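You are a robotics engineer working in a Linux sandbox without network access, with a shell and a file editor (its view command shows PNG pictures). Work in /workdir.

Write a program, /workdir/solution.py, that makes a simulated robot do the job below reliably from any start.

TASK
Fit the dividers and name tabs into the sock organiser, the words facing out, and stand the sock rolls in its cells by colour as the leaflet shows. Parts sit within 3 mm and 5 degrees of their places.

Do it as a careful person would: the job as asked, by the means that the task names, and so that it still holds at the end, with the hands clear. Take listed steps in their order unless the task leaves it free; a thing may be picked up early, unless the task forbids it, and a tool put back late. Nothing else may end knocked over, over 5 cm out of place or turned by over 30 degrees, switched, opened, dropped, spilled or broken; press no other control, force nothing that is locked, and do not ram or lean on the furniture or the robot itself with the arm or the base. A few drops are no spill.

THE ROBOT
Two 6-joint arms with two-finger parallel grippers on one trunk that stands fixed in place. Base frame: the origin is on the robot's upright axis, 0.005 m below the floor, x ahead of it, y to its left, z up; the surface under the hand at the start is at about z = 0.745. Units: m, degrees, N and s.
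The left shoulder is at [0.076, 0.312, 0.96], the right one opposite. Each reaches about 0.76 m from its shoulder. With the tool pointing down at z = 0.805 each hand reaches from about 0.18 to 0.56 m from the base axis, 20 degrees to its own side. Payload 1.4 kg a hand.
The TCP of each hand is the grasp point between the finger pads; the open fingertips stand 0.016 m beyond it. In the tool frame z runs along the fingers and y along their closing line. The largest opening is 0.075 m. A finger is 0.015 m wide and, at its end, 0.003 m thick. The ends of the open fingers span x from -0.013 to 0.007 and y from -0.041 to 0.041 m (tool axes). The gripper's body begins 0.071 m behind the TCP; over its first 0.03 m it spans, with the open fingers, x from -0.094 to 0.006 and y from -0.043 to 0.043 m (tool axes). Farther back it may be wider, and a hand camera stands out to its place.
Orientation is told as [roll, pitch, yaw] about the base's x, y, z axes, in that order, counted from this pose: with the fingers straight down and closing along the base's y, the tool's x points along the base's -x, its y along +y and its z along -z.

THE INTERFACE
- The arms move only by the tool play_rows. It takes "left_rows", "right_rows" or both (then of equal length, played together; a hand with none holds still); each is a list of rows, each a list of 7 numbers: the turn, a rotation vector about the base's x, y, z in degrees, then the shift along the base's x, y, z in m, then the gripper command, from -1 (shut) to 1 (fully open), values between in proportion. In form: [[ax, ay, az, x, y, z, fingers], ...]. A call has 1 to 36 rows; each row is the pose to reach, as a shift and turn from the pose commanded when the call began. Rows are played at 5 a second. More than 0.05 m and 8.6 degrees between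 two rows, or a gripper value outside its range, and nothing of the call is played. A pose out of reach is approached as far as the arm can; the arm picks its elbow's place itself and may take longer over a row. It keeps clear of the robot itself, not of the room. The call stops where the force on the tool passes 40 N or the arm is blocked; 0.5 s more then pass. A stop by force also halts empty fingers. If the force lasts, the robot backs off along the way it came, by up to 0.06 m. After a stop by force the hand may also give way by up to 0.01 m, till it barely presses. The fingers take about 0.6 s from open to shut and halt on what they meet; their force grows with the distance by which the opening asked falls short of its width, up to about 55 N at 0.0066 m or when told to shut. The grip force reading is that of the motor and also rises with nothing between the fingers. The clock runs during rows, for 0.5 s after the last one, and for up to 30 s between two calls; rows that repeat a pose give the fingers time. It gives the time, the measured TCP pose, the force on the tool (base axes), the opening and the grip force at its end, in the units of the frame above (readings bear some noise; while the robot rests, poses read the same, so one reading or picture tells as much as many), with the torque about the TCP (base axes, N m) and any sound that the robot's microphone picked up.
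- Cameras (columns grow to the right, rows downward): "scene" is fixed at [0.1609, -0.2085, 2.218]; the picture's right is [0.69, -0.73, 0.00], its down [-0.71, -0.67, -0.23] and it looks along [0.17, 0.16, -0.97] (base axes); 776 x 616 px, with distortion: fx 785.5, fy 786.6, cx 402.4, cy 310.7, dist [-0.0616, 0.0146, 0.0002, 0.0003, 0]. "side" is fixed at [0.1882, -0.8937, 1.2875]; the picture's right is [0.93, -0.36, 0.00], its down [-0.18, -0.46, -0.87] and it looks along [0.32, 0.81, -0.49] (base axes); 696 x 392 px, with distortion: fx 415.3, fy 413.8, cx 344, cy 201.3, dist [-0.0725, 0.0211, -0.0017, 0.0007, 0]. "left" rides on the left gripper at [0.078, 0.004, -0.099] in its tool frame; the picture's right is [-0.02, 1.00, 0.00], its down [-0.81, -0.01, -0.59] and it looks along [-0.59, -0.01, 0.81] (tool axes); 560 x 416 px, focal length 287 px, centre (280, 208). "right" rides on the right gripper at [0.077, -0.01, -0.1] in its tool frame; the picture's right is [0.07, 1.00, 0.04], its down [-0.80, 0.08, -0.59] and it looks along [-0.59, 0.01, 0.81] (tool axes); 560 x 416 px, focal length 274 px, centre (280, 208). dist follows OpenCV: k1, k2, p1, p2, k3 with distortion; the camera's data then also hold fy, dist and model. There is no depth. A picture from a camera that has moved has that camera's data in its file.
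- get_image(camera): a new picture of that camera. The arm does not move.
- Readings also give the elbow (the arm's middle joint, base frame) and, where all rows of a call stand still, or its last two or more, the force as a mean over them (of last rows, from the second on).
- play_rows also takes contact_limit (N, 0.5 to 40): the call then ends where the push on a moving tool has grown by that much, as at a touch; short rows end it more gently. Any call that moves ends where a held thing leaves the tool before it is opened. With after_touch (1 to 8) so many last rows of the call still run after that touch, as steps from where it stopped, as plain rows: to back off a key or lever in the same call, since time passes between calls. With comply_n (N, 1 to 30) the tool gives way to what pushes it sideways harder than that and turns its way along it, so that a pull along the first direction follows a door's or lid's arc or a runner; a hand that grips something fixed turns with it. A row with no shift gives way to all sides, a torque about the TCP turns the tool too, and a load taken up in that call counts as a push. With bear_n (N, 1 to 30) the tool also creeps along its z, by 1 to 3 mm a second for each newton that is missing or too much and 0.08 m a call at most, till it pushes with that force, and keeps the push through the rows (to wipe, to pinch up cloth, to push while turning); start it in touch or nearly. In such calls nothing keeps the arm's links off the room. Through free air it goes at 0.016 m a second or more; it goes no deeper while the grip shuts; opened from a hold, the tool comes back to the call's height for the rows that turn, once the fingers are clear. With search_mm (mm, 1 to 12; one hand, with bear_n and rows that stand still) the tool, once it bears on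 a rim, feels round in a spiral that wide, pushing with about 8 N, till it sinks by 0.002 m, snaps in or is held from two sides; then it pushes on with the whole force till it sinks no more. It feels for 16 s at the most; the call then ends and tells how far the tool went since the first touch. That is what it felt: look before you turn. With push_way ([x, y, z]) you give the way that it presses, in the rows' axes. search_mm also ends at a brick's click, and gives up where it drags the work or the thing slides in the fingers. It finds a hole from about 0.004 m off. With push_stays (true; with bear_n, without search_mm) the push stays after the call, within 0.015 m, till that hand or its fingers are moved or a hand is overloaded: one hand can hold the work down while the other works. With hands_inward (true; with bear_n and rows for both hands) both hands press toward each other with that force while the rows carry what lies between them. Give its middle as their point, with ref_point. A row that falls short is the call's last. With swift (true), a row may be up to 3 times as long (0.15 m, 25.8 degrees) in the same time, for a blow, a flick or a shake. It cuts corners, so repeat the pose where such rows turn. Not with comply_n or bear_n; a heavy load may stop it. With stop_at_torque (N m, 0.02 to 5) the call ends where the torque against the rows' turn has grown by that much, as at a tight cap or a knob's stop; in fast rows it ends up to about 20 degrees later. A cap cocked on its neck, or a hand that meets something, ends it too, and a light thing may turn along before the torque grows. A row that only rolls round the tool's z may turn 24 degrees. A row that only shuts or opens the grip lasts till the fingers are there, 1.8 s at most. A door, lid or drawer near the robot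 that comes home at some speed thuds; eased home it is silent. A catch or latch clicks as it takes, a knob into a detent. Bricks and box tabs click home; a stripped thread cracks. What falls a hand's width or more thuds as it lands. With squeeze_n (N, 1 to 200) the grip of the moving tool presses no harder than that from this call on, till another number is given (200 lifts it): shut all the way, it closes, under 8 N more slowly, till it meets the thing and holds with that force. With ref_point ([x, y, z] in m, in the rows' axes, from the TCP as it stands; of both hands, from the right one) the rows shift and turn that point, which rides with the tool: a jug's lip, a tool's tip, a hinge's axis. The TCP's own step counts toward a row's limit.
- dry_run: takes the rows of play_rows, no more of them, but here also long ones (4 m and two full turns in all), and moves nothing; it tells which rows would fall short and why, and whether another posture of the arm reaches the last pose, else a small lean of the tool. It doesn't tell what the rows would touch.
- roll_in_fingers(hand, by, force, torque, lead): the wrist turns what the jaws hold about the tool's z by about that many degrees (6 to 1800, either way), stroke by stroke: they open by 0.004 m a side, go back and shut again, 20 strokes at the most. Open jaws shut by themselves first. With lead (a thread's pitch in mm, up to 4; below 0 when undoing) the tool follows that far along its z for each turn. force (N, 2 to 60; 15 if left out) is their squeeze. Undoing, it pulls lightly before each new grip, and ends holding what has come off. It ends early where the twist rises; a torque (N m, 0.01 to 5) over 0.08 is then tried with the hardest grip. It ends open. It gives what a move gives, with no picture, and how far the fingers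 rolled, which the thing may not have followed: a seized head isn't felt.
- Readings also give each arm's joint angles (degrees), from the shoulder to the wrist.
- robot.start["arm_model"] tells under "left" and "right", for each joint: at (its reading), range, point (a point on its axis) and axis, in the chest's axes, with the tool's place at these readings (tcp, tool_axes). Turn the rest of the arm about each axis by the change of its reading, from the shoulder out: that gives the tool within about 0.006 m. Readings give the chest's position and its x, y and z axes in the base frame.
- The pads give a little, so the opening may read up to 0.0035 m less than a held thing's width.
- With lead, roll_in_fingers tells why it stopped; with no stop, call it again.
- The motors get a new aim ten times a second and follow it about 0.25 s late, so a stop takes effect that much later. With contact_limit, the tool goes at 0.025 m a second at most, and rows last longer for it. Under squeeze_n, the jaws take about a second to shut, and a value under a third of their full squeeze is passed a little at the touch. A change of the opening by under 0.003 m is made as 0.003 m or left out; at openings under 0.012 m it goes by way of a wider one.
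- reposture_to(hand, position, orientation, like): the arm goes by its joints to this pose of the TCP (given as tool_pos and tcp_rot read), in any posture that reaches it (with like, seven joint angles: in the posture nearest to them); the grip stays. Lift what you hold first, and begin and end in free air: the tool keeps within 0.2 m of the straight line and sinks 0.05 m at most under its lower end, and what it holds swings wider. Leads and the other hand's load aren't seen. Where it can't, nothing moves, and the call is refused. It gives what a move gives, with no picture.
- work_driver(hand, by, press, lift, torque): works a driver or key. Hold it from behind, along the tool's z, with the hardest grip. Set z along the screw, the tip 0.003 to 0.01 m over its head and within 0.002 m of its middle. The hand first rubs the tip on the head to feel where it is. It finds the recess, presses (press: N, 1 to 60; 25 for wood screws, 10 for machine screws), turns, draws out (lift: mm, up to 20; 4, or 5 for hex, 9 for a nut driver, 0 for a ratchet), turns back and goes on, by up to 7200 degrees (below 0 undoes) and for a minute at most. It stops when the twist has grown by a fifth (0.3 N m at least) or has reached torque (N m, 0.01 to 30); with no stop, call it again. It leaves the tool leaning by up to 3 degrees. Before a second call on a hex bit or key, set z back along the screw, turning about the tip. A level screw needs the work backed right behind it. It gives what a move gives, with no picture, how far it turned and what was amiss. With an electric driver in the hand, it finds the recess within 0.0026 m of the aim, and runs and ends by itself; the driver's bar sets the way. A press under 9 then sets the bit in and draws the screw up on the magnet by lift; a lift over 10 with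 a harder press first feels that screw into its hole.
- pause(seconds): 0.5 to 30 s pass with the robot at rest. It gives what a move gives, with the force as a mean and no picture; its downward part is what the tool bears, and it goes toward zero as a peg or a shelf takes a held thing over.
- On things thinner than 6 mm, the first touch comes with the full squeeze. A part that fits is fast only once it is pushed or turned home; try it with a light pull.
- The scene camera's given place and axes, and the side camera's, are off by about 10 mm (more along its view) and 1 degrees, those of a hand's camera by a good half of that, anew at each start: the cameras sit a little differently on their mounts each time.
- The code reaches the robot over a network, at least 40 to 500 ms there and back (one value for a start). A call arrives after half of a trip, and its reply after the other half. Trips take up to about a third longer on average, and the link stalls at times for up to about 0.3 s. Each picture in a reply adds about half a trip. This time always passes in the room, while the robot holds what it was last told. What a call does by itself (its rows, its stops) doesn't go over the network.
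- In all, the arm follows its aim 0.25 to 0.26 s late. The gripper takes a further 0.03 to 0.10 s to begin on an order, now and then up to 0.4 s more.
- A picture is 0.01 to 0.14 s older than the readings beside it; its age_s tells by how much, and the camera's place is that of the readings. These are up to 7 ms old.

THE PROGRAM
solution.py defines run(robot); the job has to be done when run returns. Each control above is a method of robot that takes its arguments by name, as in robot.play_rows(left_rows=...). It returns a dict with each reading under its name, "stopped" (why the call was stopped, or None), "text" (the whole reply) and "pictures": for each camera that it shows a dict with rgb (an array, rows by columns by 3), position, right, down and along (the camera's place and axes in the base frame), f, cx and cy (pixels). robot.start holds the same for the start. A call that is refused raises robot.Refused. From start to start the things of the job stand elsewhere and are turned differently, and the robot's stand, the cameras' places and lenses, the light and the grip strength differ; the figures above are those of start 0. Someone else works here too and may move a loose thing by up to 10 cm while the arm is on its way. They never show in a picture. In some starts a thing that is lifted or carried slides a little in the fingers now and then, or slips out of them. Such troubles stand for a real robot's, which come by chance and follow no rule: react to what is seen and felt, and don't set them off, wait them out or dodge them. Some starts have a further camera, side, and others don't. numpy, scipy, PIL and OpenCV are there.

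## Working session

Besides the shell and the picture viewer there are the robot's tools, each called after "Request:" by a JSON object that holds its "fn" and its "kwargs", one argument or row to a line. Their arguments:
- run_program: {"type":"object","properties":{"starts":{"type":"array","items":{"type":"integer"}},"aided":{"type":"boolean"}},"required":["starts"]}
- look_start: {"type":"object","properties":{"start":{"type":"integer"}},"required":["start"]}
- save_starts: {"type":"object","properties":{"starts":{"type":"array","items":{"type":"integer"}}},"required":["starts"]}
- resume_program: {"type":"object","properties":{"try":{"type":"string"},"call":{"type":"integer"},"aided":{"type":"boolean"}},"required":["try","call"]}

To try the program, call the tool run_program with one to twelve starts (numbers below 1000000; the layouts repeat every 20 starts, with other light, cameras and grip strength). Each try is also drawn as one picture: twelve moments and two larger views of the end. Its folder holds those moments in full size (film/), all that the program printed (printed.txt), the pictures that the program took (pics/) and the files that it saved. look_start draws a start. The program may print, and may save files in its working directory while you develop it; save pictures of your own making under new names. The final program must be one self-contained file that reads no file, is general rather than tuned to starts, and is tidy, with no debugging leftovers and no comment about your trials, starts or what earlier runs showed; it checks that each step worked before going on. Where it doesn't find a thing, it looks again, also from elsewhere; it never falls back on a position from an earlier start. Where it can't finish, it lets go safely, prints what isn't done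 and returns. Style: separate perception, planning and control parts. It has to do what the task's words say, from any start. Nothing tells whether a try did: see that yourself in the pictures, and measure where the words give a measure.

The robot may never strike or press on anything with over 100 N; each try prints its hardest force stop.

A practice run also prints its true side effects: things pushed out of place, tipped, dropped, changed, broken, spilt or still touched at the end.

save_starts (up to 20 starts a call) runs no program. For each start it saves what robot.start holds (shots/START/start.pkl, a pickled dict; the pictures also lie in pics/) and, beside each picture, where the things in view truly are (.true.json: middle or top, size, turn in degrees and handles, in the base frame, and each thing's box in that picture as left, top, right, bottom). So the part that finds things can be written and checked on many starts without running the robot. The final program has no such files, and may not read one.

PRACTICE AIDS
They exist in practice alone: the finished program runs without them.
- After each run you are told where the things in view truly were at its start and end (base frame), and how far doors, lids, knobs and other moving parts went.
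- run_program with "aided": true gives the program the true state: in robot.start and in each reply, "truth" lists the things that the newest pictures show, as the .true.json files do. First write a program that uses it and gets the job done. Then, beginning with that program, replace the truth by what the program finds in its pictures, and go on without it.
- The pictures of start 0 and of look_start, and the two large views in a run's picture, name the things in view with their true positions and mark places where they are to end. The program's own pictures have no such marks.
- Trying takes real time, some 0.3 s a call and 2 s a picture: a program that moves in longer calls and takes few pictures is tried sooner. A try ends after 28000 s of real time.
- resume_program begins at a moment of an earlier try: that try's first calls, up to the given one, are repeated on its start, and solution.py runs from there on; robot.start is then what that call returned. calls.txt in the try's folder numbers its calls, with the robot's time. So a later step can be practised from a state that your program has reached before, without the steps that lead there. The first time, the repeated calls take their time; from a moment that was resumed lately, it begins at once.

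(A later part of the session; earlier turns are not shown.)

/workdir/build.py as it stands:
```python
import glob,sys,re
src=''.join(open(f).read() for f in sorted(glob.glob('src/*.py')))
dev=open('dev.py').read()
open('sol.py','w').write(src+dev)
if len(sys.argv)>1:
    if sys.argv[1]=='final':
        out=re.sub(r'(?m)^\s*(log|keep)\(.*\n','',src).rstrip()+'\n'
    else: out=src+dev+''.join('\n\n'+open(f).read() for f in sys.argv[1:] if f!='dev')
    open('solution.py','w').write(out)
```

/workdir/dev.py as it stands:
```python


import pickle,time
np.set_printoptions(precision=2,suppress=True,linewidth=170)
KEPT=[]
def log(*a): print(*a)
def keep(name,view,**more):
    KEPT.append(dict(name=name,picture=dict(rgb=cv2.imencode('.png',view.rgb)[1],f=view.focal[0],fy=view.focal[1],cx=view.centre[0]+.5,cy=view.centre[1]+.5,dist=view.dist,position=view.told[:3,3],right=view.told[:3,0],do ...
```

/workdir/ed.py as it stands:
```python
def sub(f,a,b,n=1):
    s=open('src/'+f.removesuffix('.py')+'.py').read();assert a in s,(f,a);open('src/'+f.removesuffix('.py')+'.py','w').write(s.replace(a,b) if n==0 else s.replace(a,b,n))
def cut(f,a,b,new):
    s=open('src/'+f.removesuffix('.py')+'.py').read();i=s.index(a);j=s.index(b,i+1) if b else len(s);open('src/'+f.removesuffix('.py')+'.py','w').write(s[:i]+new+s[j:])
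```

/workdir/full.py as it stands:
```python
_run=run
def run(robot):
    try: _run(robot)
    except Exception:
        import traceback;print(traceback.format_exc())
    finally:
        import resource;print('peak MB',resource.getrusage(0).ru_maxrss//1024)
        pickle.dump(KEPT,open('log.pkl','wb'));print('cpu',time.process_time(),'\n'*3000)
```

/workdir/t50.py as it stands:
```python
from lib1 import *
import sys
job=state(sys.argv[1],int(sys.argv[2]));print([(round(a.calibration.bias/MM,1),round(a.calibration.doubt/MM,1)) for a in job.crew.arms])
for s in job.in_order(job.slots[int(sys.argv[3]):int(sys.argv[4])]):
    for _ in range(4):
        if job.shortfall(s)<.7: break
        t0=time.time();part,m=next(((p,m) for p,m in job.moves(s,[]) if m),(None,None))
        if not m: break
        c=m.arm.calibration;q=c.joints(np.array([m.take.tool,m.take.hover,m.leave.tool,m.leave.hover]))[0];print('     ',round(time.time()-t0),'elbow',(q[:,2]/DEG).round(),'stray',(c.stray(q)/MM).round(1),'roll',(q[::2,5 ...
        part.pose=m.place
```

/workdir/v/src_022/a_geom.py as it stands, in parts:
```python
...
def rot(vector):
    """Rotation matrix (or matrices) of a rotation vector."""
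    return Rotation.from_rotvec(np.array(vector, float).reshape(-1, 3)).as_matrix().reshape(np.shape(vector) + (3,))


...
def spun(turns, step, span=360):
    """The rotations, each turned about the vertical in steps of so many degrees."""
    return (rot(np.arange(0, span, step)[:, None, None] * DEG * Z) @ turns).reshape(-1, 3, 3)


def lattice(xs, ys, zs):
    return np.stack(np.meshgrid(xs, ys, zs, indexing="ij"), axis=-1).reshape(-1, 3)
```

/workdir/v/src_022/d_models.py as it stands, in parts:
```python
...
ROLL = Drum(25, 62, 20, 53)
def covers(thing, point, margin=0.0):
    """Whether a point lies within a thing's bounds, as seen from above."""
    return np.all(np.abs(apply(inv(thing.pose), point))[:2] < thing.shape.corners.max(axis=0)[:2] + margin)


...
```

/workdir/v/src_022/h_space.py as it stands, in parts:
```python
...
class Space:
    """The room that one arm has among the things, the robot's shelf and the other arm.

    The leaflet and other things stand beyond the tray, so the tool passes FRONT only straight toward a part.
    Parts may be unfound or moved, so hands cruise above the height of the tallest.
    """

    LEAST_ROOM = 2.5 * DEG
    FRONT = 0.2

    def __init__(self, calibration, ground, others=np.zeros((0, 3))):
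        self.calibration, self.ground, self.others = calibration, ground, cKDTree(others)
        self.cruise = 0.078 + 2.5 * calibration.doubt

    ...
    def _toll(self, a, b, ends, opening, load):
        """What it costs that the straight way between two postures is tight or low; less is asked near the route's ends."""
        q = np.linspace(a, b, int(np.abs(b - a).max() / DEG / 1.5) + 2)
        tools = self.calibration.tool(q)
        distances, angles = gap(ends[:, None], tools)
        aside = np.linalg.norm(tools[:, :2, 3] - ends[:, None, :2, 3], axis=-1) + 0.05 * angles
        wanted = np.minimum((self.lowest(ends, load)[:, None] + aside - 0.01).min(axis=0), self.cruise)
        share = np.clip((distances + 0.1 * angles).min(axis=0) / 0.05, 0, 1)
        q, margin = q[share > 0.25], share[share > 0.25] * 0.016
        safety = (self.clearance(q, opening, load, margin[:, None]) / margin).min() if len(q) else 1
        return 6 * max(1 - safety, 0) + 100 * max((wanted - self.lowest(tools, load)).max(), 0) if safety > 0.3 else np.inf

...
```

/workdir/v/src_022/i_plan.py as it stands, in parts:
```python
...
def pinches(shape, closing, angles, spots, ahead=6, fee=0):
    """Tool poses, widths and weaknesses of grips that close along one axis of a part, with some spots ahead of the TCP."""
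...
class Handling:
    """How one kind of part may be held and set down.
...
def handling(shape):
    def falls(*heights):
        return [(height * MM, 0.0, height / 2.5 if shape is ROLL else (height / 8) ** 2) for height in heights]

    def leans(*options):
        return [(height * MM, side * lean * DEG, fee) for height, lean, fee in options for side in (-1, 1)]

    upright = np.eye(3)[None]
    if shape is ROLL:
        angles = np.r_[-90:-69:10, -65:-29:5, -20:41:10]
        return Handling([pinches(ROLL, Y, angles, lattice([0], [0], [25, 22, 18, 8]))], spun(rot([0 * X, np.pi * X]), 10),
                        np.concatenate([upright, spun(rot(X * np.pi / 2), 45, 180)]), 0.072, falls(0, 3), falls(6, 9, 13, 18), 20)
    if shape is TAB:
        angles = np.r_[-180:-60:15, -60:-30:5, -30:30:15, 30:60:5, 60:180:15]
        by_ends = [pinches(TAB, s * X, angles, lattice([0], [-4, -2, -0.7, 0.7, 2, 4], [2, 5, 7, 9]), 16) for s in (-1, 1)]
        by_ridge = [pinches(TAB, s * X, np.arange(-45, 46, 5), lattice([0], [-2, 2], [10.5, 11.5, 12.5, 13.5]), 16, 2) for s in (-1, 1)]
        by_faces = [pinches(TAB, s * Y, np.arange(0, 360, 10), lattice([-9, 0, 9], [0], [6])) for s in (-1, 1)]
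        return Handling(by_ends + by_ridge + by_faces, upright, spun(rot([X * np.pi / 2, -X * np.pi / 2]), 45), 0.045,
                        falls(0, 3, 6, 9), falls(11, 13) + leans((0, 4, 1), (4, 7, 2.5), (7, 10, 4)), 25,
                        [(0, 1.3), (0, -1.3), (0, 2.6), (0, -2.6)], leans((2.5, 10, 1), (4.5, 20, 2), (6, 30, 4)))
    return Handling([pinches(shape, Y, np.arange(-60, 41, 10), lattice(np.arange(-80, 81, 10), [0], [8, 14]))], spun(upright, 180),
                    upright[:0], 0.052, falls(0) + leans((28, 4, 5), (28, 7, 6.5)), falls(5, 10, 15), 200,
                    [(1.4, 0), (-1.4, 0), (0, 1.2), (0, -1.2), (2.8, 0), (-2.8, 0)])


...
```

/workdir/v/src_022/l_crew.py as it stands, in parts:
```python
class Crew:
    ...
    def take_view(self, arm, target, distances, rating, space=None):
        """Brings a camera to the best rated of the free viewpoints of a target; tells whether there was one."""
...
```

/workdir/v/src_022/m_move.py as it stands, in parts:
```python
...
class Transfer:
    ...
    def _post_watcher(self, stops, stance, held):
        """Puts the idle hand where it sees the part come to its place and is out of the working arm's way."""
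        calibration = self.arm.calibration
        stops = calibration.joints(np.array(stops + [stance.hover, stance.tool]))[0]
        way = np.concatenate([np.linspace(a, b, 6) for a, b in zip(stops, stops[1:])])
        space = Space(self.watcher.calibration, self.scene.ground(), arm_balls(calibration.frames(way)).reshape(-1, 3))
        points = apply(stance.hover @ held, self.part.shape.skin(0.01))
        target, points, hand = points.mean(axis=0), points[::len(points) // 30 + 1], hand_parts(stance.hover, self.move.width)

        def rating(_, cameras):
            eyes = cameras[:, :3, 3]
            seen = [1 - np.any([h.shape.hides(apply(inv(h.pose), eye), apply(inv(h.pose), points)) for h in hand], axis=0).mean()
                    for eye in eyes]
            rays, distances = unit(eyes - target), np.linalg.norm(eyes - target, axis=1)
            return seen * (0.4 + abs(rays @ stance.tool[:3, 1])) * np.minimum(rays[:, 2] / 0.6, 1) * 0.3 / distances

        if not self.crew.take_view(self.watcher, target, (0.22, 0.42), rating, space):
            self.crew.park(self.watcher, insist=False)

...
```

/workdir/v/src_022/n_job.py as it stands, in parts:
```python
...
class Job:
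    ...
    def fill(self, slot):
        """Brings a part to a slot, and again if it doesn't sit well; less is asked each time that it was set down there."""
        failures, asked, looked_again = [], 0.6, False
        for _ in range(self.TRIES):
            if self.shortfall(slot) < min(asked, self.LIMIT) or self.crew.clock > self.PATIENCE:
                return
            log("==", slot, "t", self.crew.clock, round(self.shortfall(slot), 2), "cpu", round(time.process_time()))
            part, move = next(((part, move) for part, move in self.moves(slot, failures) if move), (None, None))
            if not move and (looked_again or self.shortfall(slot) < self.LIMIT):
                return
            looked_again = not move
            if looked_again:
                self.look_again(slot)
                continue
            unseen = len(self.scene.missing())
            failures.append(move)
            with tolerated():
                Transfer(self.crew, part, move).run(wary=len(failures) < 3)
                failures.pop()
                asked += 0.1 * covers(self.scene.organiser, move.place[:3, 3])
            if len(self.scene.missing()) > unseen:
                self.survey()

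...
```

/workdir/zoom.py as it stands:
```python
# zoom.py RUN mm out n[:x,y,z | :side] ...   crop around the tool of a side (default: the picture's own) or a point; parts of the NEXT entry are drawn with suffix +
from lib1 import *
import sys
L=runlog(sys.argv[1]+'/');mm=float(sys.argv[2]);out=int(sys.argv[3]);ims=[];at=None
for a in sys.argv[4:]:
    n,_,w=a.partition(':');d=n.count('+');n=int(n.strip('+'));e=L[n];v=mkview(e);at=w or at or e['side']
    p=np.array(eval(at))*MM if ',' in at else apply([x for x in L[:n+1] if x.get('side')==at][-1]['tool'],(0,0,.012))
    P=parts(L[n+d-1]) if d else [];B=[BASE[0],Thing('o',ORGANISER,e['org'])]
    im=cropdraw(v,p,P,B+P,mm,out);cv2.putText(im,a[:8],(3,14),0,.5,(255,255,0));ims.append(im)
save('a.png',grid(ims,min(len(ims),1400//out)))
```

```bash
cd /workdir && cat > e1.py <<'E'
from ed import *
sub('h_space','''    Parts may be unfound or moved, so hands cruise above the height of the tallest.
''','''    Parts may be unfound or moved, so hands cruise above the height of the tallest, and a load, which may slide, higher.
''')
sub('h_space','.min(axis=0), self.cruise)','.min(axis=0), self.cruise + 0.035 * (len(load) > 0))')
sub('i_plan','''        angles = np.r_[-90:-69:10, -65:-29:5, -20:41:10]
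        return Handling([pinches(ROLL, Y, angles, lattice([0], [0], [25, 22, 18, 8]))], spun(rot([0 * X, np.pi * X]), 10),
''','''        spots = lattice([0], [0], [25, 22, 18, 8])
        seen_aslant, seen_end_on = pinches(ROLL, Y, np.r_[-90:-69:10, -65:-29:5, -20:11:10], spots), pinches(ROLL, Y, [20, 30, 40], spots, fee=0.6)
        return Handling([seen_aslant, seen_end_on], spun(rot([0 * X, np.pi * X]), 10),
''')
sub('m_move','''        if not self.crew.take_view(self.watcher, target, (0.22, 0.42), rating, space):''','''        if not any(self.crew.take_view(self.watcher, target, distances, rating, space) for distances in ((0.22, 0.42), (0.3, 0.48))):''')
sub('n_job','''                failures.pop()
                asked += 0.1 * covers(self.scene.organiser, move.place[:3, 3])
''','''                if covers(self.scene.organiser, move.place[:3, 3]):
                    asked += 0.1
                else:
                    failures.pop()
''')
E
python3 e1.py && python3 build.py && python3 t50.py 022_start173 233 13 20 | cut -c1-150; cat src/d_models.py src/l_scout.py
```

```text
[(np.float64(9.9), np.float64(0.5)), (np.float64(8.5), np.float64(0.5))]
plan red sock roll 1.98 floor 2.19 left hand [ 54. 238.  30.] [34.  0. 39.] costs [0.15 0.37] open [70. 64.] tilt [21. 20.] drop 0
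      2 elbow [ 10.   1. -18. -29.] stray [0. 0. 0. 0.] roll [-7. -8.]
plan white sock roll 1.72 floor 2.03 left hand [-127.  154.   32.] [-34.   0.  39.] costs [0.11 0.15] open [70. 70.] tilt [0. 0.] drop 0
      2 elbow [ 32.  24. -10. -20.] stray [0. 0. 0. 0.] roll [-58. -98.]
plan white sock roll 2.11 floor 2.41 left hand [193. 377.  29.] [-100.    0.   39.] costs [0.31 0.63] open [70. 59.] tilt [32. 40.] drop 0
      1 elbow [-32. -43.  42.  35.] stray [0. 0. 0. 0.] roll [-12.   3.]
plan teal sock roll 2.09 floor 2.18 left hand [-29. 181.  31.] [100. -67.  39.] costs [0.19 0.72] open [70. 59.] tilt [33. 34.] drop 0
      1 elbow [ 44.  36. -32. -44.] stray [0. 0. 0. 0.] roll [ -6. -15.]
plan teal sock roll 2.08 floor 2.18 left hand [ 30. 154.  32.] [ 34. -67.  39.] costs [0.19 0.36] open [70. 64.] tilt [30. 29.] drop 0
      1 elbow [ 18.  10. -16. -26.] stray [0. 0. 0. 0.] roll [ 35. -12.]
plan pink sock roll 1.92 floor 2.04 left hand [-40. 330.  31.] [-34. -67.  39.] costs [0.11 0.34] open [70. 70.] tilt [1. 0.] drop 0
      2 elbow [ 22.  13. -29. -43.] stray [0. 0. 0. 0.] roll [  81. -102.]
plan pink sock roll 2.08 floor 2.35 left hand [204. 290.  25.] [-100.  -67.   39.] costs [0.26 0.64] open [70. 59.] tilt [40. 40.] drop 0
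      1 elbow [-15. -22.  29.  22.] stray [0. 0. 0. 0.] roll [-3.  8.]
# =============================================================================
# Perception: models of the things and of the robot, in the tray's frame
# =============================================================================

TABLE = -6 * MM
PITCH = 67.0
ROW_GAPS = (-PITCH, 0.0, PITCH)
COLUMN_GAPS = (-PITCH / 2, PITCH / 2)
RACKS = (-165, -207, -249, -291, -333)
POSTS = ((-85, -390), (0, -390), (85, -390))


def tray_shape():
    pieces = [block((-158.4, 158.4), (-423.5, 423.5), (-5, 0))]
    for s in (-1, 1):
        pieces += [block((s * 158.4, s * 165), (-430, 430), (-5, 4.6)), block((-158.4, 158.4), (s * 423.5, s * 430), (-5, 4.6))]
        pieces += [block((x - 9.8, x + 9.8), (y + s * 3.7, y + s * 11.7), (0, 15.8)) for y in RACKS for x in (-40, 40)]
    return Shape(pieces + [block((x - 3.9, x + 3.9), (y - 19.7, y + 19.7), (0, 25.7)) for x, y in POSTS])


def organiser_shape():
    pieces = [block((-131.5, 131.5), (-98, 98), (0, 8))]
    for s in (-1, 1):
        pieces += [block((s * 131.5, s * 139.5), (-106, 106), (0, 52)), block((-131.5, 131.5), (s * 98, s * 106), (0, 52))]
        for k in (-1, 1):
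            rib = [(k * 3, 8), (k * 7, 8), (k * 7, 51), (k * 5.7, 51), (k * 3, 45)]
            pieces += [prism([(x + a, z) for a, z in rib], 1, (s * 93.2, s * 98)) for x in ROW_GAPS]
            pieces += [prism([(y + a, z) for a, z in rib], 0, (s * 126.7, s * 131.5)) for y in COLUMN_GAPS]
    return Shape(pieces)


def divider_shape(length, notches, opening):
    """A board along x whose notches open upward (1) or downward (-1)."""
    def panel(a, b, way):
        outline = [(a, 0), (b, 0), (b, 19.5), (b - 2.5, 22), (a + 2.5, 22), (a, 19.5)]
        return prism([(x, z * way) for x, z in outline], 1, (-2.5, 2.5))

    ends = [-length / 2] + [x + s * 3 for x in notches for s in (-1, 1)] + [length / 2]
    return Shape([panel(ends[0], ends[-1], -opening)] + [panel(a, b, opening) for a, b in zip(ends[::2], ends[1::2])])


def tab_shape():
    """A clip along x whose longer leg, with the word, is on the side of -y."""
    def leg(side, end):
        outline = [(4.5, 8.3), (7.3, 8.3), (7.3, end), (6.8, end), (4.5, end + 3)]
        return prism([(side * y, z) for y, z in outline], 0, (-18, 18))

    return Shape([block((-18, 18), (-7.3, 7.3), (8.3, 14)), leg(-1, -14), leg(1, -6)])


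TRAY = tray_shape()
ORGANISER = organiser_shape()
SHORT_DIVIDER = divider_shape(193, COLUMN_GAPS, 1)
LONG_DIVIDER = divider_shape(260, ROW_GAPS, -1)
TAB = tab_shape()
ROLL = Drum(25, 62, 20, 53)


def covers(thing, point, margin=0.0):
    """Whether a point lies within a thing's bounds, as seen from above."""
    return np.all(np.abs(apply(inv(thing.pose), point))[:2] < thing.shape.corners.max(axis=0)[:2] + margin)


def spiral_marks():
    """Points on a roll's ends, and the way that its winding runs there."""
    turns = rot(np.arange(40)[:, None] * np.pi / 20 * Z)
    points = carried(pose(rotation=turns), lattice([6, 9, 12, 15], [0], [-31, 31]) * MM).reshape(-1, 3)
    return points, unit(np.cross(Z, points))


def letter_marks(side, heights):
    """Points on one of a tab's faces, and the way that the upright strokes of a word would run there."""
    points = lattice(np.arange(-12, 13), [side * 7.3], heights) * MM
    return points, np.tile(Z, (len(points), 1))


SPIRAL = spiral_marks()
BLANK = tuple(map(np.concatenate, zip(letter_marks(-1, np.arange(6, 11)), letter_marks(1, np.arange(-3, 11)))))


def finger_shape(side):
    """A finger in the tool's axes with its pad at y = 0."""
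    sections = [(16, -4, 6.5, 2.8), (1, -19, 7.5, 4.3), (-9, -27.5, 7.5, 6), (-24, -41.5, 8, 11), (-40, -63, 8, 18),
                (-51, -93, 9, 22), (-71, -94, 10, 26)]
    rings = np.array([[(x, side * y, z) for x in (back, front) for y in (0, thick)] for z, back, front, thick in sections])
    return Shape([np.concatenate(pair) * MM for pair in zip(rings, rings[1:])], rough=True)


WIDEST = 0.075
FINGERS = {side: finger_shape(side) for side in (-1, 1)}
PALM = Shape([block((-94, 10), (-46, 46), (-95, -71)), block((-95, -70), (-18, 18), (-132, -95)),
              Drum(31, 110, 28, 104).corners[::4] + (-0.044, 0, -0.15)], rough=True)
LENS = Shape([block((-13, 13), (-13, 13), (-24, 2))], rough=True)
SHELF = Shape([block((-100, 163), (-425, 425), (825, 893))], rough=True)


def hand_parts(tool, opening):
    return [Thing("finger", FINGERS[s], tool @ pose(Y * s * opening / 2)) for s in (-1, 1)] + [Thing("palm", PALM, tool)]


def arm_parts(frames, camera):
    """Rough bodies of an arm's links and of its camera, from the frames of its joints."""
    def limb(a, b, radius):
        ball = unit(np.array([p for p in itertools.product((-1, 0, 1), repeat=3) if any(p)])) * radius
        return np.concatenate([a + ball, b + ball])

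    at = [f[:3, 3] for f in frames]
    limbs = [limb(at[0] - 0.05 * Z, at[1], 0.05), limb(at[1], at[2], 0.05), limb(at[2], apply(frames[2], (0.06, 0, 0.06)), 0.05),
             limb(apply(frames[2], (0.06, 0, 0.06)), at[3], 0.042), limb(at[3], apply(frames[3], (0.07, 0, -0.074)), 0.048),
             limb(apply(frames[6], (-0.03, 0, -0.13)), camera[:3, 3], 0.007)]
    return [Thing("arm", Shape(limbs, rough=True), pose()), Thing("camera", LENS, camera)]


class Scout:
    """Finds the parts whose places aren't known, with pictures taken while nothing else is being moved."""

    def __init__(self, crew):
        self.crew, self.scene, self.views = crew, crew.scene, []
        for arm in crew.arms:
            crew.park(arm)
        self.overview = crew.take_bearings()

    def close_views(self, thing, count):
        """Views that show a thing well from unlike directions; new ones are taken as needed."""
        top = np.r_[thing.pose[:2, 3], max(apply(thing.pose, thing.shape.corners)[:, 2].max(), 0.03)]
        for attempt in range(count + 1):
            views, rays = [], np.zeros((0, 3))
            for view in sorted(self.views, key=lambda view: gap(view.pose, thing.pose)[0]):
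                ray = view.pose[:3, 3] - top
                framed = view.shows(view.project(apply(thing.pose, thing.shape.skin(0.01)))).mean() > 0.8
                if framed and np.linalg.norm(ray) < 0.3 + thing.shape.radius and np.all(rays @ unit(ray) < np.cos(25 * DEG)):
                    views, rays = views + [view], np.vstack([rays, unit(ray)])
            if len(views) >= count or attempt == count or not self._add_view(top, rays):
                return views[:4]

    def _add_view(self, target, rays):
        def rating(_, cameras):
            toward = cameras[:, :3, 3] - target
            return 0.5 * np.minimum(unit(toward)[:, 2], 0.75) - (unit(toward) @ rays.T).max(axis=1, initial=0.4) - np.linalg.norm(toward, axis=1)

        for arm in self.crew.arms[::1 if target[1] > 0 else -1]:
            if self.crew.take_view(arm, target, (0.18, 0.27), rating):
                self.views.append(self.crew.look(arm))
                return True
        return False

    def find_missing(self, thorough):
        """Looks for the parts near where they are expected or, if thorough, everywhere and however they may lie."""
        for shapes, count in (((ROLL,), 2), ((LONG_DIVIDER, SHORT_DIVIDER), 2), ((TAB,), 3)):
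            if self.scene.missing(*shapes):
                self._hunt(shapes, count + thorough, thorough)
        for shape in (ROLL, TAB):
            self._share_out_colours([part for part in self.scene.parts if part.shape is shape])

    def _hunt(self, shapes, count, thorough):
        scene, shape, found = self.scene, shapes[-1], {}
        for part in scene.missing(*shapes):
            self.close_views(part, count)
        scene.strike_off(scene.parts, self.views)
        wanted = scene.missing(*shapes)
        charts = [Chart(view, scene.standing()) for view in self.views[-5:] + [self.overview]]
        spots, radius = np.array([part.pose[:3, 3] for part in wanted]), 1.0 if thorough else 0.16 + 0.012 * len(wanted)
        stowed = [(part.shape, part.pose) for part in wanted if covers(scene.organiser, part.pose[:3, 3])]
        likely = [*leads(shape, lying_turns(shape, thorough), charts, spots, radius, scene.organiser, len(wanted) + 5), *holders(shape)]
        for shape, lead in stowed + [(shape, lead) for lead in likely]:
            if len(found) < len(wanted) and overlap(Thing("", shape, lead), scene.standing(scene.tray, scene.organiser) + list(found)) < 0.3:
                views, scenery = self.close_views(Thing("", shape, lead), count) + [self.overview], scene.standing() + list(found)
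                if len(views) > 1:
                    thing, trust = pin_down(shape, lead, views, scenery)
                    trust -= max(min(off_colour(tint(thing, views, scenery), wanted)) - 0.28, 0)
                    log("   pinned", len(views), round(trust, 2), round(thing.shape.radius / MM), (thing.pose[:3, 3] / MM).round(1), (rotvec(thing.pose[:3, :3]) / DEG).round())
                    if trust > PLAUSIBLE:
                        found[thing] = views
        for thing in list(found):
            views, scenery = found.pop(thing), scene.standing() + list(found)
            if len(shapes) > 1:
                thing, _ = pin_down(thing.shape, thing.pose, views, scenery)
                log("   again", round(_, 2), round(thing.shape.radius / MM), (thing.pose[:3, 3] / MM).round(1), (rotvec(thing.pose[:3, :3]) / DEG).round())
            for part in scene.missing(thing.shape)[:1]:
                part.pose, part.tint, part.found = thing.pose, tint(thing, views, scenery), True

    @staticmethod
    def _share_out_colours(parts):
        """Names the colours of the parts that are found so that they fit best all together; the others get the rest."""
        found = [part for part in parts if part.found]
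        misfits = np.reshape([off_colour(seen.tint, parts) ** 2 for seen in found], (-1, len(parts)))
        order = list(linear_sum_assignment(misfits)[1])
        names = [parts[k].colour for k in order + [k for k in range(len(parts)) if k not in order]]
        for part, name in zip(sorted(parts, key=lambda part: not part.found), names):
            part.colour = name
        log("   tints", ' '.join(f"{p.colour}:{np.angle(p.tint) / DEG:.0f}/{abs(p.tint):.2f}" for p in found))
```

```bash
cd /workdir && python3 build.py full.py && df -h /workdir | tail -1 && du -sh runs
```

```text
/dev/vda        252G   11G   71G  14% /
8.9G	runs
```

Request:
{"fn": "run_program", "kwargs": {
  "starts": [176,179,167,160,161,162]
}}

```text
start 176: the program ran to its end; ended at 1275 s after 784 calls; force stops 0; side effects: none; picture: runs/023_start176/film.png
truly, at the start (base frame, m): sock organiser middle [0.394, -0.014, 0.768], turned -92.0 degrees; short divider middle [0.388, -0.178, 0.764], turned 178.0 degrees; short divider middle [0.387, -0.22, 0.764], turned 178.0 degrees; short divider middle [0.386, -0.262, 0.764], turned 178.0 degrees; long divider middle [0.384, -0.304, 0.764], turned 178.0 degrees; long divider middle [0.383, -0.346, 0.764], turned 178.0 degrees; yellow name tab middle [0.383, -0.454, 0.744], turned 174.0 degrees; orange name tab middle [0.447, -0.45, 0.755], turned 35.0 degrees; green name tab middle [0.296, -0.401, 0.76], turned -92.0 degrees; yellow sock roll middle [0.434, 0.229, 0.773], turned -60.0 degrees; yellow sock roll middle [0.428, 0.319, 0.773], turned 32.0 degrees; blue sock roll middle [0.284, 0.152, 0.773], turned -124.0 degrees; blue sock roll middle [0.338, 0.247, 0.773], turned 64.0 degrees; white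 sock roll middle [0.504, 0.345, 0.773], turned -93.0 degrees; white sock roll middle [0.361, 0.316, 0.773], turned 128.0 degrees; red sock roll middle [0.449, 0.146, 0.773], turned -173.0 degrees
truly, at the end (base frame, m): sock organiser middle [0.393, -0.014, 0.768], turned -92.0 degrees; short divider middle [0.327, -0.012, 0.772], turned -92.0 degrees; short divider middle [0.394, -0.014, 0.772], turned -92.0 degrees; short divider middle [0.461, -0.016, 0.772], turned -92.0 degrees; long divider middle [0.395, 0.02, 0.772], turned 178.0 degrees; long divider middle [0.393, -0.048, 0.772], turned 178.0 degrees; yellow name tab middle [0.26, 0.058, 0.786], turned -92.0 degrees; orange name tab middle [0.257, -0.009, 0.786], turned -92.0 degrees; green name tab middle [0.256, -0.077, 0.786], turned -93.0 degrees; yellow sock roll middle [0.362, 0.054, 0.781], turned 90.0 degrees; yellow sock roll middle [0.295, 0.058, 0.781], turned 2.0 degrees; blue sock roll middle [0.497, 0.051, 0.781], turned -174.0 degrees; blue sock roll middle [0.43, 0.052, 0.781], turned -7.0 degrees; white sock roll middle [0.292, -0.012, 0.781], turned 27.0 degrees; white sock roll middle [0.36, -0.013, 0.781], turned 69.0 degrees; red sock roll middle [0.428, -0.014, 0.781], turned 166.0 degrees

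start 179: the program ran to its end; ended at 1458 s after 989 calls; force stops 0; side effects: none; picture: runs/023_start179/film.png
truly, at the start (base frame, m): sock organiser middle [0.48, 0.064, 0.768], turned -91.0 degrees; short divider middle [0.484, -0.083, 0.764], turned 174.0 degrees; short divider middle [0.474, -0.143, 0.764], turned 179.0 degrees; short divider middle [0.473, -0.185, 0.764], turned 179.0 degrees; long divider middle [0.479, -0.245, 0.764], turned 179.0 degrees; long divider middle [0.471, -0.269, 0.764], turned 179.0 degrees; yellow name tab middle [0.47, -0.326, 0.76], turned -91.0 degrees; orange name tab middle [0.519, -0.391, 0.744], turned -34.0 degrees; green name tab middle [0.425, -0.326, 0.75], turned -106.0 degrees; yellow sock roll middle [0.361, 0.342, 0.773], turned 115.0 degrees; yellow sock roll middle [0.427, 0.319, 0.773], turned -71.0 degrees; blue sock roll middle [0.44, 0.42, 0.773], turned 96.0 degrees; blue sock roll middle [0.53, 0.425, 0.773], turned 163.0 degrees; white sock roll middle [0.36, 0.225, 0.773], turned 34.0 degrees; white sock roll middle [0.682, 0.408, 0.767], turned 9.0 degrees; red sock roll middle [0.537, 0.246, 0.773], turned 143.0 degrees
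truly, at the end (base frame, m): sock organiser middle [0.48, 0.064, 0.768], turned -92.0 degrees; short divider middle [0.413, 0.065, 0.772], turned -92.0 degrees; short divider middle [0.48, 0.063, 0.772], turned -91.0 degrees; short divider middle [0.547, 0.062, 0.772], turned -91.0 degrees; long divider middle [0.478, 0.03, 0.772], turned 178.0 degrees; long divider middle [0.48, 0.097, 0.772], turned 178.0 degrees; yellow name tab middle [0.346, 0.134, 0.786], turned -92.0 degrees; orange name tab middle [0.345, 0.067, 0.786], turned -92.0 degrees; green name tab middle [0.342, 0.002, 0.786], turned -92.0 degrees; yellow sock roll middle [0.448, 0.131, 0.781], turned -155.0 degrees; yellow sock roll middle [0.381, 0.134, 0.781], turned -171.0 degrees; blue sock roll middle [0.581, 0.127, 0.781], turned 47.0 degrees; blue sock roll middle [0.515, 0.129, 0.781], turned 125.0 degrees; white sock roll middle [0.446, 0.065, 0.781], turned 24.0 degrees; white sock roll middle [0.38, 0.067, 0.781], turned -41.0 degrees; red sock roll middle [0.512, 0.062, 0.781], turned 111.0 degrees

start 167: the program ran to its end; ended at 1679 s after 1089 calls; force stops 0; side effects: none; picture: runs/023_start167/film.png
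truly, at the start (base frame, m): sock organiser middle [0.454, 0.019, 0.768], turned -90.0 degrees; short divider middle [0.454, -0.146, 0.764], turned 180.0 degrees; short divider middle [0.453, -0.188, 0.764], turned 180.0 degrees; short divider middle [0.453, -0.23, 0.764], turned 180.0 degrees; long divider middle [0.453, -0.272, 0.764], turned 180.0 degrees; long divider middle [0.453, -0.314, 0.764], turned -180.0 degrees; yellow name tab middle [0.453, -0.371, 0.76], turned -90.0 degrees; orange name tab middle [0.559, -0.336, 0.749], turned -13.0 degrees; green name tab middle [0.393, -0.423, 0.749], turned -37.0 degrees; yellow sock roll middle [0.343, 0.168, 0.773], turned 87.0 degrees; yellow sock roll middle [0.331, 0.279, 0.773], turned 177.0 degrees; blue sock roll middle [0.347, 0.343, 0.773], turned -118.0 degrees; blue sock roll middle [0.574, 0.363, 0.773], turned 140.0 degrees; white sock roll middle [0.504, 0.195, 0.773], turned -16.0 degrees; white sock roll middle [0.395, 0.272, 0.773], turned -116.0 degrees; red sock roll middle [0.483, 0.377, 0.773], turned 37.0 degrees
truly, at the end (base frame, m): sock organiser middle [0.453, 0.019, 0.768], turned -90.0 degrees; short divider middle [0.385, 0.019, 0.772], turned -90.0 degrees; short divider middle [0.452, 0.019, 0.772], turned -90.0 degrees; short divider middle [0.519, 0.019, 0.772], turned -90.0 degrees; long divider middle [0.452, -0.014, 0.772], turned 180.0 degrees; long divider middle [0.453, 0.053, 0.772], turned 180.0 degrees; yellow name tab middle [0.318, 0.088, 0.786], turned -91.0 degrees; orange name tab middle [0.318, 0.02, 0.786], turned -90.0 degrees; green name tab middle [0.317, -0.047, 0.786], turned -91.0 degrees; yellow sock roll middle [0.42, 0.087, 0.781], turned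 73.0 degrees; yellow sock roll middle [0.353, 0.087, 0.781], turned -174.0 degrees; blue sock roll middle [0.554, 0.087, 0.781], turned 122.0 degrees; blue sock roll middle [0.486, 0.086, 0.781], turned 130.0 degrees; white sock roll middle [0.353, 0.019, 0.781], turned 74.0 degrees; white sock roll middle [0.42, 0.021, 0.781], turned -157.0 degrees; red sock roll middle [0.552, 0.019, 0.781], turned 7.0 degrees

start 160: the program ran to its end; ended at 1418 s after 928 calls; force stops 0; side effects: none; picture: runs/023_start160/film.png
truly, at the start (base frame, m): sock organiser middle [0.494, -0.01, 0.777], turned -96.0 degrees; short divider middle [0.477, -0.191, 0.773], turned 172.0 degrees; short divider middle [0.472, -0.216, 0.773], turned 174.0 degrees; short divider middle [0.468, -0.258, 0.773], turned 174.0 degrees; long divider middle [0.457, -0.316, 0.773], turned 174.0 degrees; long divider middle [0.458, -0.341, 0.773], turned 174.0 degrees; yellow name tab middle [0.476, -0.379, 0.76], turned 125.0 degrees; orange name tab middle [0.513, -0.466, 0.752], turned 131.0 degrees; green name tab middle [0.318, -0.434, 0.76], turned -137.0 degrees; yellow sock roll middle [0.496, 0.238, 0.782], turned -129.0 degrees; yellow sock roll middle [0.65, 0.223, 0.782], turned -21.0 degrees; blue sock roll middle [0.753, 0.133, 0.776], turned -50.0 degrees; blue sock roll middle [0.552, 0.347, 0.782], turned 170.0 degrees; white sock roll middle [0.556, 0.137, 0.782], turned 81.0 degrees; white sock roll middle [0.728, 0.255, 0.776], turned 84.0 degrees; red sock roll middle [0.575, 0.244, 0.782], turned 92.0 degrees
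truly, at the end (base frame, m): sock organiser middle [0.494, -0.01, 0.777], turned -96.0 degrees; short divider middle [0.427, -0.003, 0.781], turned -96.0 degrees; short divider middle [0.494, -0.01, 0.781], turned -96.0 degrees; short divider middle [0.561, -0.018, 0.781], turned -96.0 degrees; long divider middle [0.498, 0.023, 0.781], turned 174.0 degrees; long divider middle [0.49, -0.044, 0.781], turned 174.0 degrees; yellow name tab middle [0.367, 0.07, 0.795], turned -97.0 degrees; orange name tab middle [0.36, 0.004, 0.795], turned -96.0 degrees; green name tab middle [0.352, -0.063, 0.795], turned -96.0 degrees; yellow sock roll middle [0.47, 0.06, 0.79], turned -160.0 degrees; yellow sock roll middle [0.401, 0.067, 0.79], turned 29.0 degrees; blue sock roll middle [0.535, 0.054, 0.79], turned -130.0 degrees; blue sock roll middle [0.602, 0.046, 0.79], turned 129.0 degrees; white sock roll middle [0.459, -0.007, 0.79], turned 81.0 degrees; white sock roll middle [0.395, 0.0, 0.79], turned 44.0 degrees; red sock roll middle [0.527, -0.013, 0.79], turned 61.0 degrees

start 161: the program ran to its end; ended at 1464 s after 754 calls; force stops 0; side effects: none; picture: runs/023_start161/film.png
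truly, at the start (base frame, m): sock organiser middle [0.362, -0.066, 0.762], turned -97.0 degrees; short divider middle [0.344, -0.23, 0.758], turned 173.0 degrees; short divider middle [0.36, -0.254, 0.758], turned 172.0 degrees; short divider middle [0.334, -0.313, 0.758], turned 173.0 degrees; long divider middle [0.329, -0.355, 0.758], turned 173.0 degrees; long divider middle [0.324, -0.397, 0.758], turned 173.0 degrees; yellow name tab middle [0.318, -0.453, 0.754], turned -97.0 degrees; orange name tab middle [0.402, -0.463, 0.754], turned -97.0 degrees; green name tab middle [0.253, -0.441, 0.745], turned 83.0 degrees; yellow sock roll middle [0.448, 0.253, 0.767], turned 136.0 degrees; yellow sock roll middle [0.261, 0.101, 0.767], turned -90.0 degrees; blue sock roll middle [0.491, 0.096, 0.767], turned 176.0 degrees; blue sock roll middle [0.345, 0.133, 0.767], turned -32.0 degrees; white sock roll middle [0.414, 0.096, 0.767], turned -124.0 degrees; white sock roll middle [0.599, 0.298, 0.761], turned 32.0 degrees; red sock roll middle [0.351, 0.197, 0.767], turned 34.0 degrees
truly, at the end (base frame, m): sock organiser middle [0.362, -0.066, 0.762], turned -97.0 degrees; short divider middle [0.295, -0.058, 0.766], turned -97.0 degrees; short divider middle [0.362, -0.066, 0.766], turned -97.0 degrees; short divider middle [0.428, -0.074, 0.766], turned -97.0 degrees; long divider middle [0.366, -0.033, 0.766], turned 173.0 degrees; long divider middle [0.358, -0.099, 0.766], turned 173.0 degrees; yellow name tab middle [0.235, 0.017, 0.78], turned -97.0 degrees; orange name tab middle [0.227, -0.051, 0.78], turned -96.0 degrees; green name tab middle [0.22, -0.118, 0.78], turned -96.0 degrees; yellow sock roll middle [0.27, 0.012, 0.775], turned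 -153.0 degrees; yellow sock roll middle [0.336, 0.006, 0.775], turned -151.0 degrees; blue sock roll middle [0.403, -0.002, 0.775], turned -45.0 degrees; blue sock roll middle [0.47, -0.012, 0.775], turned 168.0 degrees; white sock roll middle [0.329, -0.063, 0.775], turned -145.0 degrees; white sock roll middle [0.262, -0.055, 0.775], turned -119.0 degrees; red sock roll middle [0.461, -0.077, 0.775], turned 53.0 degrees

start 162: the program ran to its end; ended at 1966 s after 1030 calls; force stops 0; side effects: none; picture: runs/023_start162/film.png
truly, at the start (base frame, m): sock organiser middle [0.437, 0.066, 0.767], turned -94.0 degrees; short divider middle [0.426, -0.078, 0.763], turned -177.0 degrees; short divider middle [0.423, -0.141, 0.763], turned 176.0 degrees; short divider middle [0.41, -0.182, 0.763], turned 177.0 degrees; long divider middle [0.417, -0.224, 0.763], turned 176.0 degrees; long divider middle [0.412, -0.247, 0.763], turned 177.0 degrees; yellow name tab middle [0.37, -0.334, 0.751], turned 64.0 degrees; orange name tab middle [0.462, -0.378, 0.749], turned 42.0 degrees; green name tab middle [0.274, -0.315, 0.749], turned 122.0 degrees; yellow sock roll middle [0.381, 0.252, 0.772], turned 85.0 degrees; yellow sock roll middle [0.485, 0.221, 0.772], turned -140.0 degrees; blue sock roll middle [0.345, 0.328, 0.772], turned -91.0 degrees; blue sock roll middle [0.321, 0.23, 0.772], turned -135.0 degrees; white sock roll middle [0.498, 0.297, 0.772], turned 145.0 degrees; white sock roll middle [0.66, 0.368, 0.766], turned 11.0 degrees; red sock roll middle [0.433, 0.406, 0.772], turned 4.0 degrees
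truly, at the end (base frame, m): sock organiser middle [0.437, 0.066, 0.767], turned -94.0 degrees; short divider middle [0.371, 0.071, 0.771], turned -94.0 degrees; short divider middle [0.437, 0.066, 0.771], turned -94.0 degrees; short divider middle [0.504, 0.061, 0.771], turned -94.0 degrees; long divider middle [0.44, 0.1, 0.771], turned 176.0 degrees; long divider middle [0.435, 0.033, 0.771], turned 176.0 degrees; yellow name tab middle [0.307, 0.143, 0.785], turned -95.0 degrees; orange name tab middle [0.302, 0.076, 0.785], turned -94.0 degrees; green name tab middle [0.298, 0.009, 0.785], turned -95.0 degrees; yellow sock roll middle [0.409, 0.136, 0.78], turned -172.0 degrees; yellow sock roll middle [0.342, 0.138, 0.78], turned 179.0 degrees; blue sock roll middle [0.544, 0.125, 0.78], turned 13.0 degrees; blue sock roll middle [0.475, 0.131, 0.78], turned 65.0 degrees; white sock roll middle [0.404, 0.069, 0.78], turned -145.0 degrees; white sock roll middle [0.337, 0.074, 0.78], turned -39.0 degrees; red sock roll middle [0.537, 0.058, 0.78], turned 44.0 degrees
```

```bash
cd /workdir && python3 brief.py '023_*' | grep -vE 'name tab t[0-9]+ #[0-9]+ R c[0-9.]+ \[[^]]*\]>\[[^]]*\] o[0-9]+ t[0-9/]+ d[0-9-]+; \[[^]]*\]$'
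```

```text
##### 023_start160
  sho0.6 sho0.6 sho0.4 lon0.4
  long divider in t424 #81 R c0.9 [-0.0 -333 22]>[0.0 -34 30] o25 t29/29 d0; !! held up [2.1 8.3] 39.95; !! held up [4.3 9. ] 40.42; [-1.1 -0.6 0.3 -0.0 0.0 0.1]
  green name tab t469 #92 R c11.1 [-130 -440 9.0]>[-110 -325 7.0] o56 t15/15 d0; Setback: the green name tab is no longer where it was.
  blu1.1 blu1.8 yel2.1 yel0.6 red1.6 red1.0 whi1.3 whi1.3 tea2.2 tea0.9 tea1.1 pin1.3 pin4.6
  pink sock roll t1281 #232 R c2.1 [-97 -66 42]>[-100 -67 39] o64 t3/0 d0; Setback: the pink sock roll has shifted.
  pin0.5
  inspect []
  ['Done: the di', 'cpu 250.2326']
##### 023_start161
  sho0.9 sho0.7 sho0.7 lon0.3 lon0.8
  green name tab t669 #119 R c9.5 [99 -154 8.0]>[85 -390 17] o45 t34/55 d9; slid[4.1 -3.4 -8.9]; [1.4 -0.4 0.6 0.1 -0.0 0.7]
  blu0.5 blu1.0 yel1.1 yel0.7 red0.3 red0.6 whi1.5 whi1.5 tea1.3 tea1.4 pin1.7 pin1.6
  inspect []
  ['Done: the di', 'cpu 255.2726']
##### 023_start162
  sho1.0
  short divider in t475 #77 R c0.7 [-0.0 -207 22]>[0.0 0.0 30] o25 t30/29 d0; !! held up [2.4 4.7] 42.26; !! held up [ 1.6 14.5] 40.30; [-0.9 0.2 0.5 0.1 0.1 -0.0]
  short divider in t530 #88 R c0.6 [-1.0 -144 22]>[-67 0.0 30] o25 t20/20 d0; !! held up [ 2.1 10.6] 36.59; [1.4 -0.1 0.1 0.1 0.1 0.2]
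  lon0.6 lon0.4
  blue sock roll t1094 #169 L c2.0 [-112 255 31]>[100 67 39] o70 t35/34 d0; Setback: the blue sock roll has shifted.
  blu1.6 blu1.0 yel1.7 yel2.1 yel1.5
  red sock roll t1353 #205 L c2.0 [-104 330 31]>[100 0.0 39] o70 t34/34 d0; !! stopped in row 5 (left hand): the held thing left the tool; the commanded pose is now the measured one [] [[ 10. 7. 29. -51. 30; !! slipped red sock roll 0.0 [-38. 346. 206.]; Setback: the left hand was stopped: stopped in row 5 (left hand): the held thing left the tool; the commanded pose is now the meas
  red0.5 red1.7 red0.4 whi1.0 whi0.3 tea1.3 tea1.0 pin0.8 pin1.4
  inspect []
  ['Done: the di', 'cpu 379.6472']
##### 023_start167
  sho0.6 sho0.5 sho0.2 lon0.3
  long divider in t444 #83 R c0.8 [0.0 -291 22]>[0.0 -34 30] o25 t9/9 d0; Setback: the long divider is no longer where it was.
  long divider in t474 #88 R c1.1 [-1.0 -291 22]>[0.0 -34 30] o25 t19/20 d0; !! held up [1.1 7. ] 38.49; !! held up [0.7 6.8] 38.46; [-1.1 -0.1 -0.0 -0.1 -0.1 0.1]
  green name tab t630 #119 R c1.9 [1.0 -389 18]>[-136 -67 44] o35 t0/0 d0; slid[-2.0 4.1 -1.6]; !! held up [ 1.7 13.7] 24.82; [0.2 0.4 0.1 -0.1 -0.1 -0.2]; Setback: the green name tab can't be set down as it now sits in the fingers.
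  orange name tab t872 #162 R c1.2 [0.0 -389 18]>[-136 0.0 44] o35 t0/0 d0; !! held up [ 0.4 14.2] 25.06; !! held up [0.7 6.7] 17.56; !! held up [0.1 4.4] 4.37; !! held up [1.6 4.5] 26.67; !! held up [1.2 4.4] 4.42; slid[3.5 -4.6 3.9]; [0.7 0.1 -0.1 0.1 -0.1 0.7]; Setback: the orange name tab doesn't go into its place.
  blu1.1 blu0.7 yel1.3 yel0.7 red0.9 red1.3 whi1.5 whi0.2 tea1.1 tea1.1 pin0.6 pin2.6 pin0.7
  inspect []
  ['Done: the di', 'cpu 341.0184']
##### 023_start176
  sho0.4 sho0.6 sho0.6 lon0.5 lon0.7
  green name tab t417 #84 R c1.2 [-85 -390 18]>[-136 -67 44] o35 t9/9 d0; slid[0.8 -0.4 -4.1]; [1.2 0.2 0.1 -0.0 0.0 -1.1]
  orange name tab t491 #98 R c1.2 [-85 -391 17]>[-136 0.0 44] o35 t0/0 d0; slid[-2.5 4.1 -5.2]; [0.3 -0.1 0.1 0.0 -0.0 -0.6]
  yellow name tab t540 #107 R c7.2 [3.0 -441 2.0]>[0.0 -390 17] o56 t35/55 d6; slid[-1.4 -0.5 6.1]; [0.9 0.5 0.3 -0.1 0.0 0.4]
  blu0.7 blu1.1 yel1.1 yel0.5 red1.4 red1.3 whi1.1 whi2.2 whi1.7 tea0.6 tea1.7
  pink sock roll t1085 #199 L c1.8 [-131 280 31]>[-34 -67 39] o70 t1/0 d0; Setback: the fingers didn't close on the pink sock roll as they should.
  pin0.9 pin0.6
  inspect []
  ['Done: the di', 'cpu 219.2791']
##### 023_start179
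  short divider in t234 #47 R c1.4 [-0.0 -249 22]>[67 0.0 30] o25 t39/39 d0; !! stopped in row 5 (right hand): the held thing left the tool; the commanded pose is now the measured one [] [[ 21. 24. 42. -104.; Setback: the right hand was stopped: stopped in row 5 (right hand): the held thing left the tool; the commanded pose is now the me; !! slipped short divider 0.0 [ -35. -248. 86.]; Setback: the short divider has left the fingers.
  short divider in t291 #52 R c2.5 [-10 -250 22]>[67 0.0 30] o25 t40/39 d0; slid[-15 -16 -4.4]; [0.2 -0.3 0.3 -0.1 0.1 0.1]
  sho0.5 sho0.8 lon0.3
  long divider in t447 #80 R c1.0 [7.0 -309 22]>[0.0 -34 30] o25 t19/20 d0; slid[-1.1 -4.4 -4.9]; [-0.4 -0.0 0.1 -0.3 0.0 0.1]
  green name tab t612 #113 R c1.2 [-0.0 -389 18]>[-136 -67 44] o35 t0/0 d0; slid[2.2 -4.5 4.5]; [0.1 -0.2 -0.1 0.1 -0.0 -0.6]; Setback: the green name tab can't be set down as it now sits in the fingers.
  blu1.1 blu1.0 yel2.2 yel0.8 yel1.6 red1.1 red1.1 whi0.5 whi0.4 tea2.0 tea0.8 pin0.4 pin1.5
  inspect []
  ['Done: the di', 'cpu 272.0794']
```

```bash
cd /workdir && grep -v '^$' runs/023_start179/printed.txt | awk '/== short divider.*t 23/{p=1} /placed/{if(p){print;exit}} p' | grep -vE 'lead|settle' | cut -c1-150; python3 zoom.py 023_start179 70 340 53:right 54 55 56
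```

```text
== short divider in the far grooves t 234.4 52.7 cpu 104
plan short divider 1.37 floor 1.01 right hand [  -0. -249.   22.] [67.  0. 30.] costs [0.22 0.57] open [25. 25.] tilt [39. 39.] drop 0
      look 47 right 0.53 525 [  0.58 402.66   0.41 121.94] [-0.2   0.2   0.08 -0.    0.01  0.09]
      track 0 3.7 0.58 [  0.58 147.32] [-0.49 -0.3  -0.03 -0.44  0.03 -0.07]
      track 1 2.3 0.58 [  0.58 147.94] [-1.01  1.28  0.2   3.29  0.22  0.17]
   stage [ 1.3 -1.6] [-3.1, -1.2, 1.3]
   stage [ 0.8 -1.1] [-0.1, 0.2, 1.0]
   stage [ 1.1 -0.4] [-1.2, -0.2, 1.6]
   shut 0.0042 51.7 [0.7 0.8]
!! stopped in row 5 (right hand): the held thing left the tool; the commanded pose is now the measured one [] [[  21.   24.   42. -104.  -13.  -15.]
 [  21.   16.   39.  -94.  -13.  -15.]]
!! resync [-0.03 -0.01 -0.01  0.01  0.01  0.02] t: 264.4
lef
Setback: the right hand was stopped: stopped in row 5 (right hand): the held thing left the tool; the commanded pose is now the measured one.
!! slipped short divider 0.0 [ -35. -248.   86.]
Setback: the short divider has left the fingers.
      look 49 right 0.59 693 [  0.61 514.06   0.54 178.93] [ 0.71 -0.07 -0.44 -0.01  0.15 -0.02]
      look 50 right 0.61 601 [  0.63 496.88   0.51 104.2 ] [ 0.    0.01 -0.37  0.09  0.05  0.11]
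      look 51 right 0.53 504 [  0.57 327.36   0.46 176.71] [-0.1  -0.08  0.18 -0.08  0.07 -0.07]
   pinned 3 0.64 98 [  -9.9 -249.6   22.1] [1. 0. 0.]
   again 0.64 98 [  -9.9 -249.6   22.1] [ 1. -0.  0.]
   tints blue:-132/0.42 white:17/0.16 blue:-131/0.44 yellow:41/0.65 teal:-167/0.44 teal:-170/0.42 yellow:41/0.61 red:-4/0.56 white:-24/0.06 red:-11/0.
   tints green:119/0.37 yellow:40/0.80 orange:22/0.74
== short divider in the far grooves t 290.7 52.7 cpu 117
plan short divider 2.52 floor 1.08 right hand [ -10. -250.   22.] [67.  0. 30.] costs [0.23 0.67] open [25. 25.] tilt [40. 39.] drop 0
      look 52 right 0.52 479 [  0.59 346.95   0.39 131.88] [-0.01  0.31 -0.24  0.02  0.01  0.09]
      track 0 3.9 0.6 [  0.6  146.93] [-0.64 -0.21  0.09 -0.67  0.07 -0.15]
      track 1 3.3 0.61 [  0.61 147.32] [-0.7  -0.23  0.11 -0.83  0.09 -0.14]
   stage [ 1.4 -1.7] [-1.4, 0.4, 2.0]
   stage [ 1.3 -0.9] [-1.4, 0.7, 1.2]
   stage [ 0.8 -0.5] [-1.5, 0.5, 1.9]
   shut 0.0042 52.4 [ 0.9 -0.9]
      look 53 right 0.51 536 [  0.63  10.72   0.51 525.24] [-0.54  0.16 -0.02  0.11 -0.02  0.  ]
      look 54 left 0.46 204 [  0.85  34.82   0.42 169.29] [-0.43  0.85  0.47 -0.08  0.03  0.01]
      track 0 -3.2 0.18 [ 0.42 28.36  0.12 31.25] [-0.64 -0.59 -0.5   0.46 -3.09  0.81]
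      track 1 7.4 0.66 [  0.7   97.97   0.63 160.25] [15.85 -0.36 15.17  0.09  4.28  0.19]
   load True [-14.73   0.85 -16.42  -0.09  -4.38  -0.2 ] 0.0038
   leave [ 0.35 32.64 25.    0.  ]
      look 55 right 0.53 589 [  0.45   7.63   0.53 580.95] [ 0.17 -0.53  0.96  0.16  0.06  0.09]
      look 56 left 0.54 194 [  0.84  34.53   0.5  159.17] [-0.37  0.75  0.24 -0.02  0.06  0.02]
      track 0 8.4 0.64 [  0.7   97.94   0.6  166.61] [-0.21  0.5   0.07  0.13  0.53 -0.17]
      track 1 7.1 0.64 [  0.7   99.05   0.6  166.49] [-0.21  0.5   0.07  0.14  0.53 -0.18]
   load True [ 0.15 -0.69 -1.07 -0.06 -0.66  0.16] 0.0038
   leave [ 0.35  2.76 25.    0.  ]
   stage [0.6 2.2] [2.7, 0.6, 0.4]
   stage [0.7 3.2] [0.5, -0.2, 0.2]
   stage [0.8 2.7] [3.0, 1.6, 1.1]
   stage [0.5 1.7] [-0.7, 0.5, 0.6]
   stage [0.5 2.1] [1.3, -0.4, 1.0]
      look 57 right 0.54 596 [  0.49   0.98   0.54 594.68] [-0.1  -0.06 -0.28  0.05 -0.06  0.02]
      look 58 left 0.57 347 [  0.82  36.12   0.54 310.41] [-0.26  0.37  0.53 -0.08  0.09 -0.01]
      track 0 8.2 0.63 [  0.66 121.87   0.61 145.59] [ 0.27  0.2   0.31 -0.05 -0.12  0.08]
      track 1 5.2 0.63 [  0.65 122.06   0.62 147.41] [ 0.25  0.19  0.41 -0.02 -0.27  0.13]
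   placed True [ 0.2  -0.27  0.31 -0.12  0.05  0.08]
```

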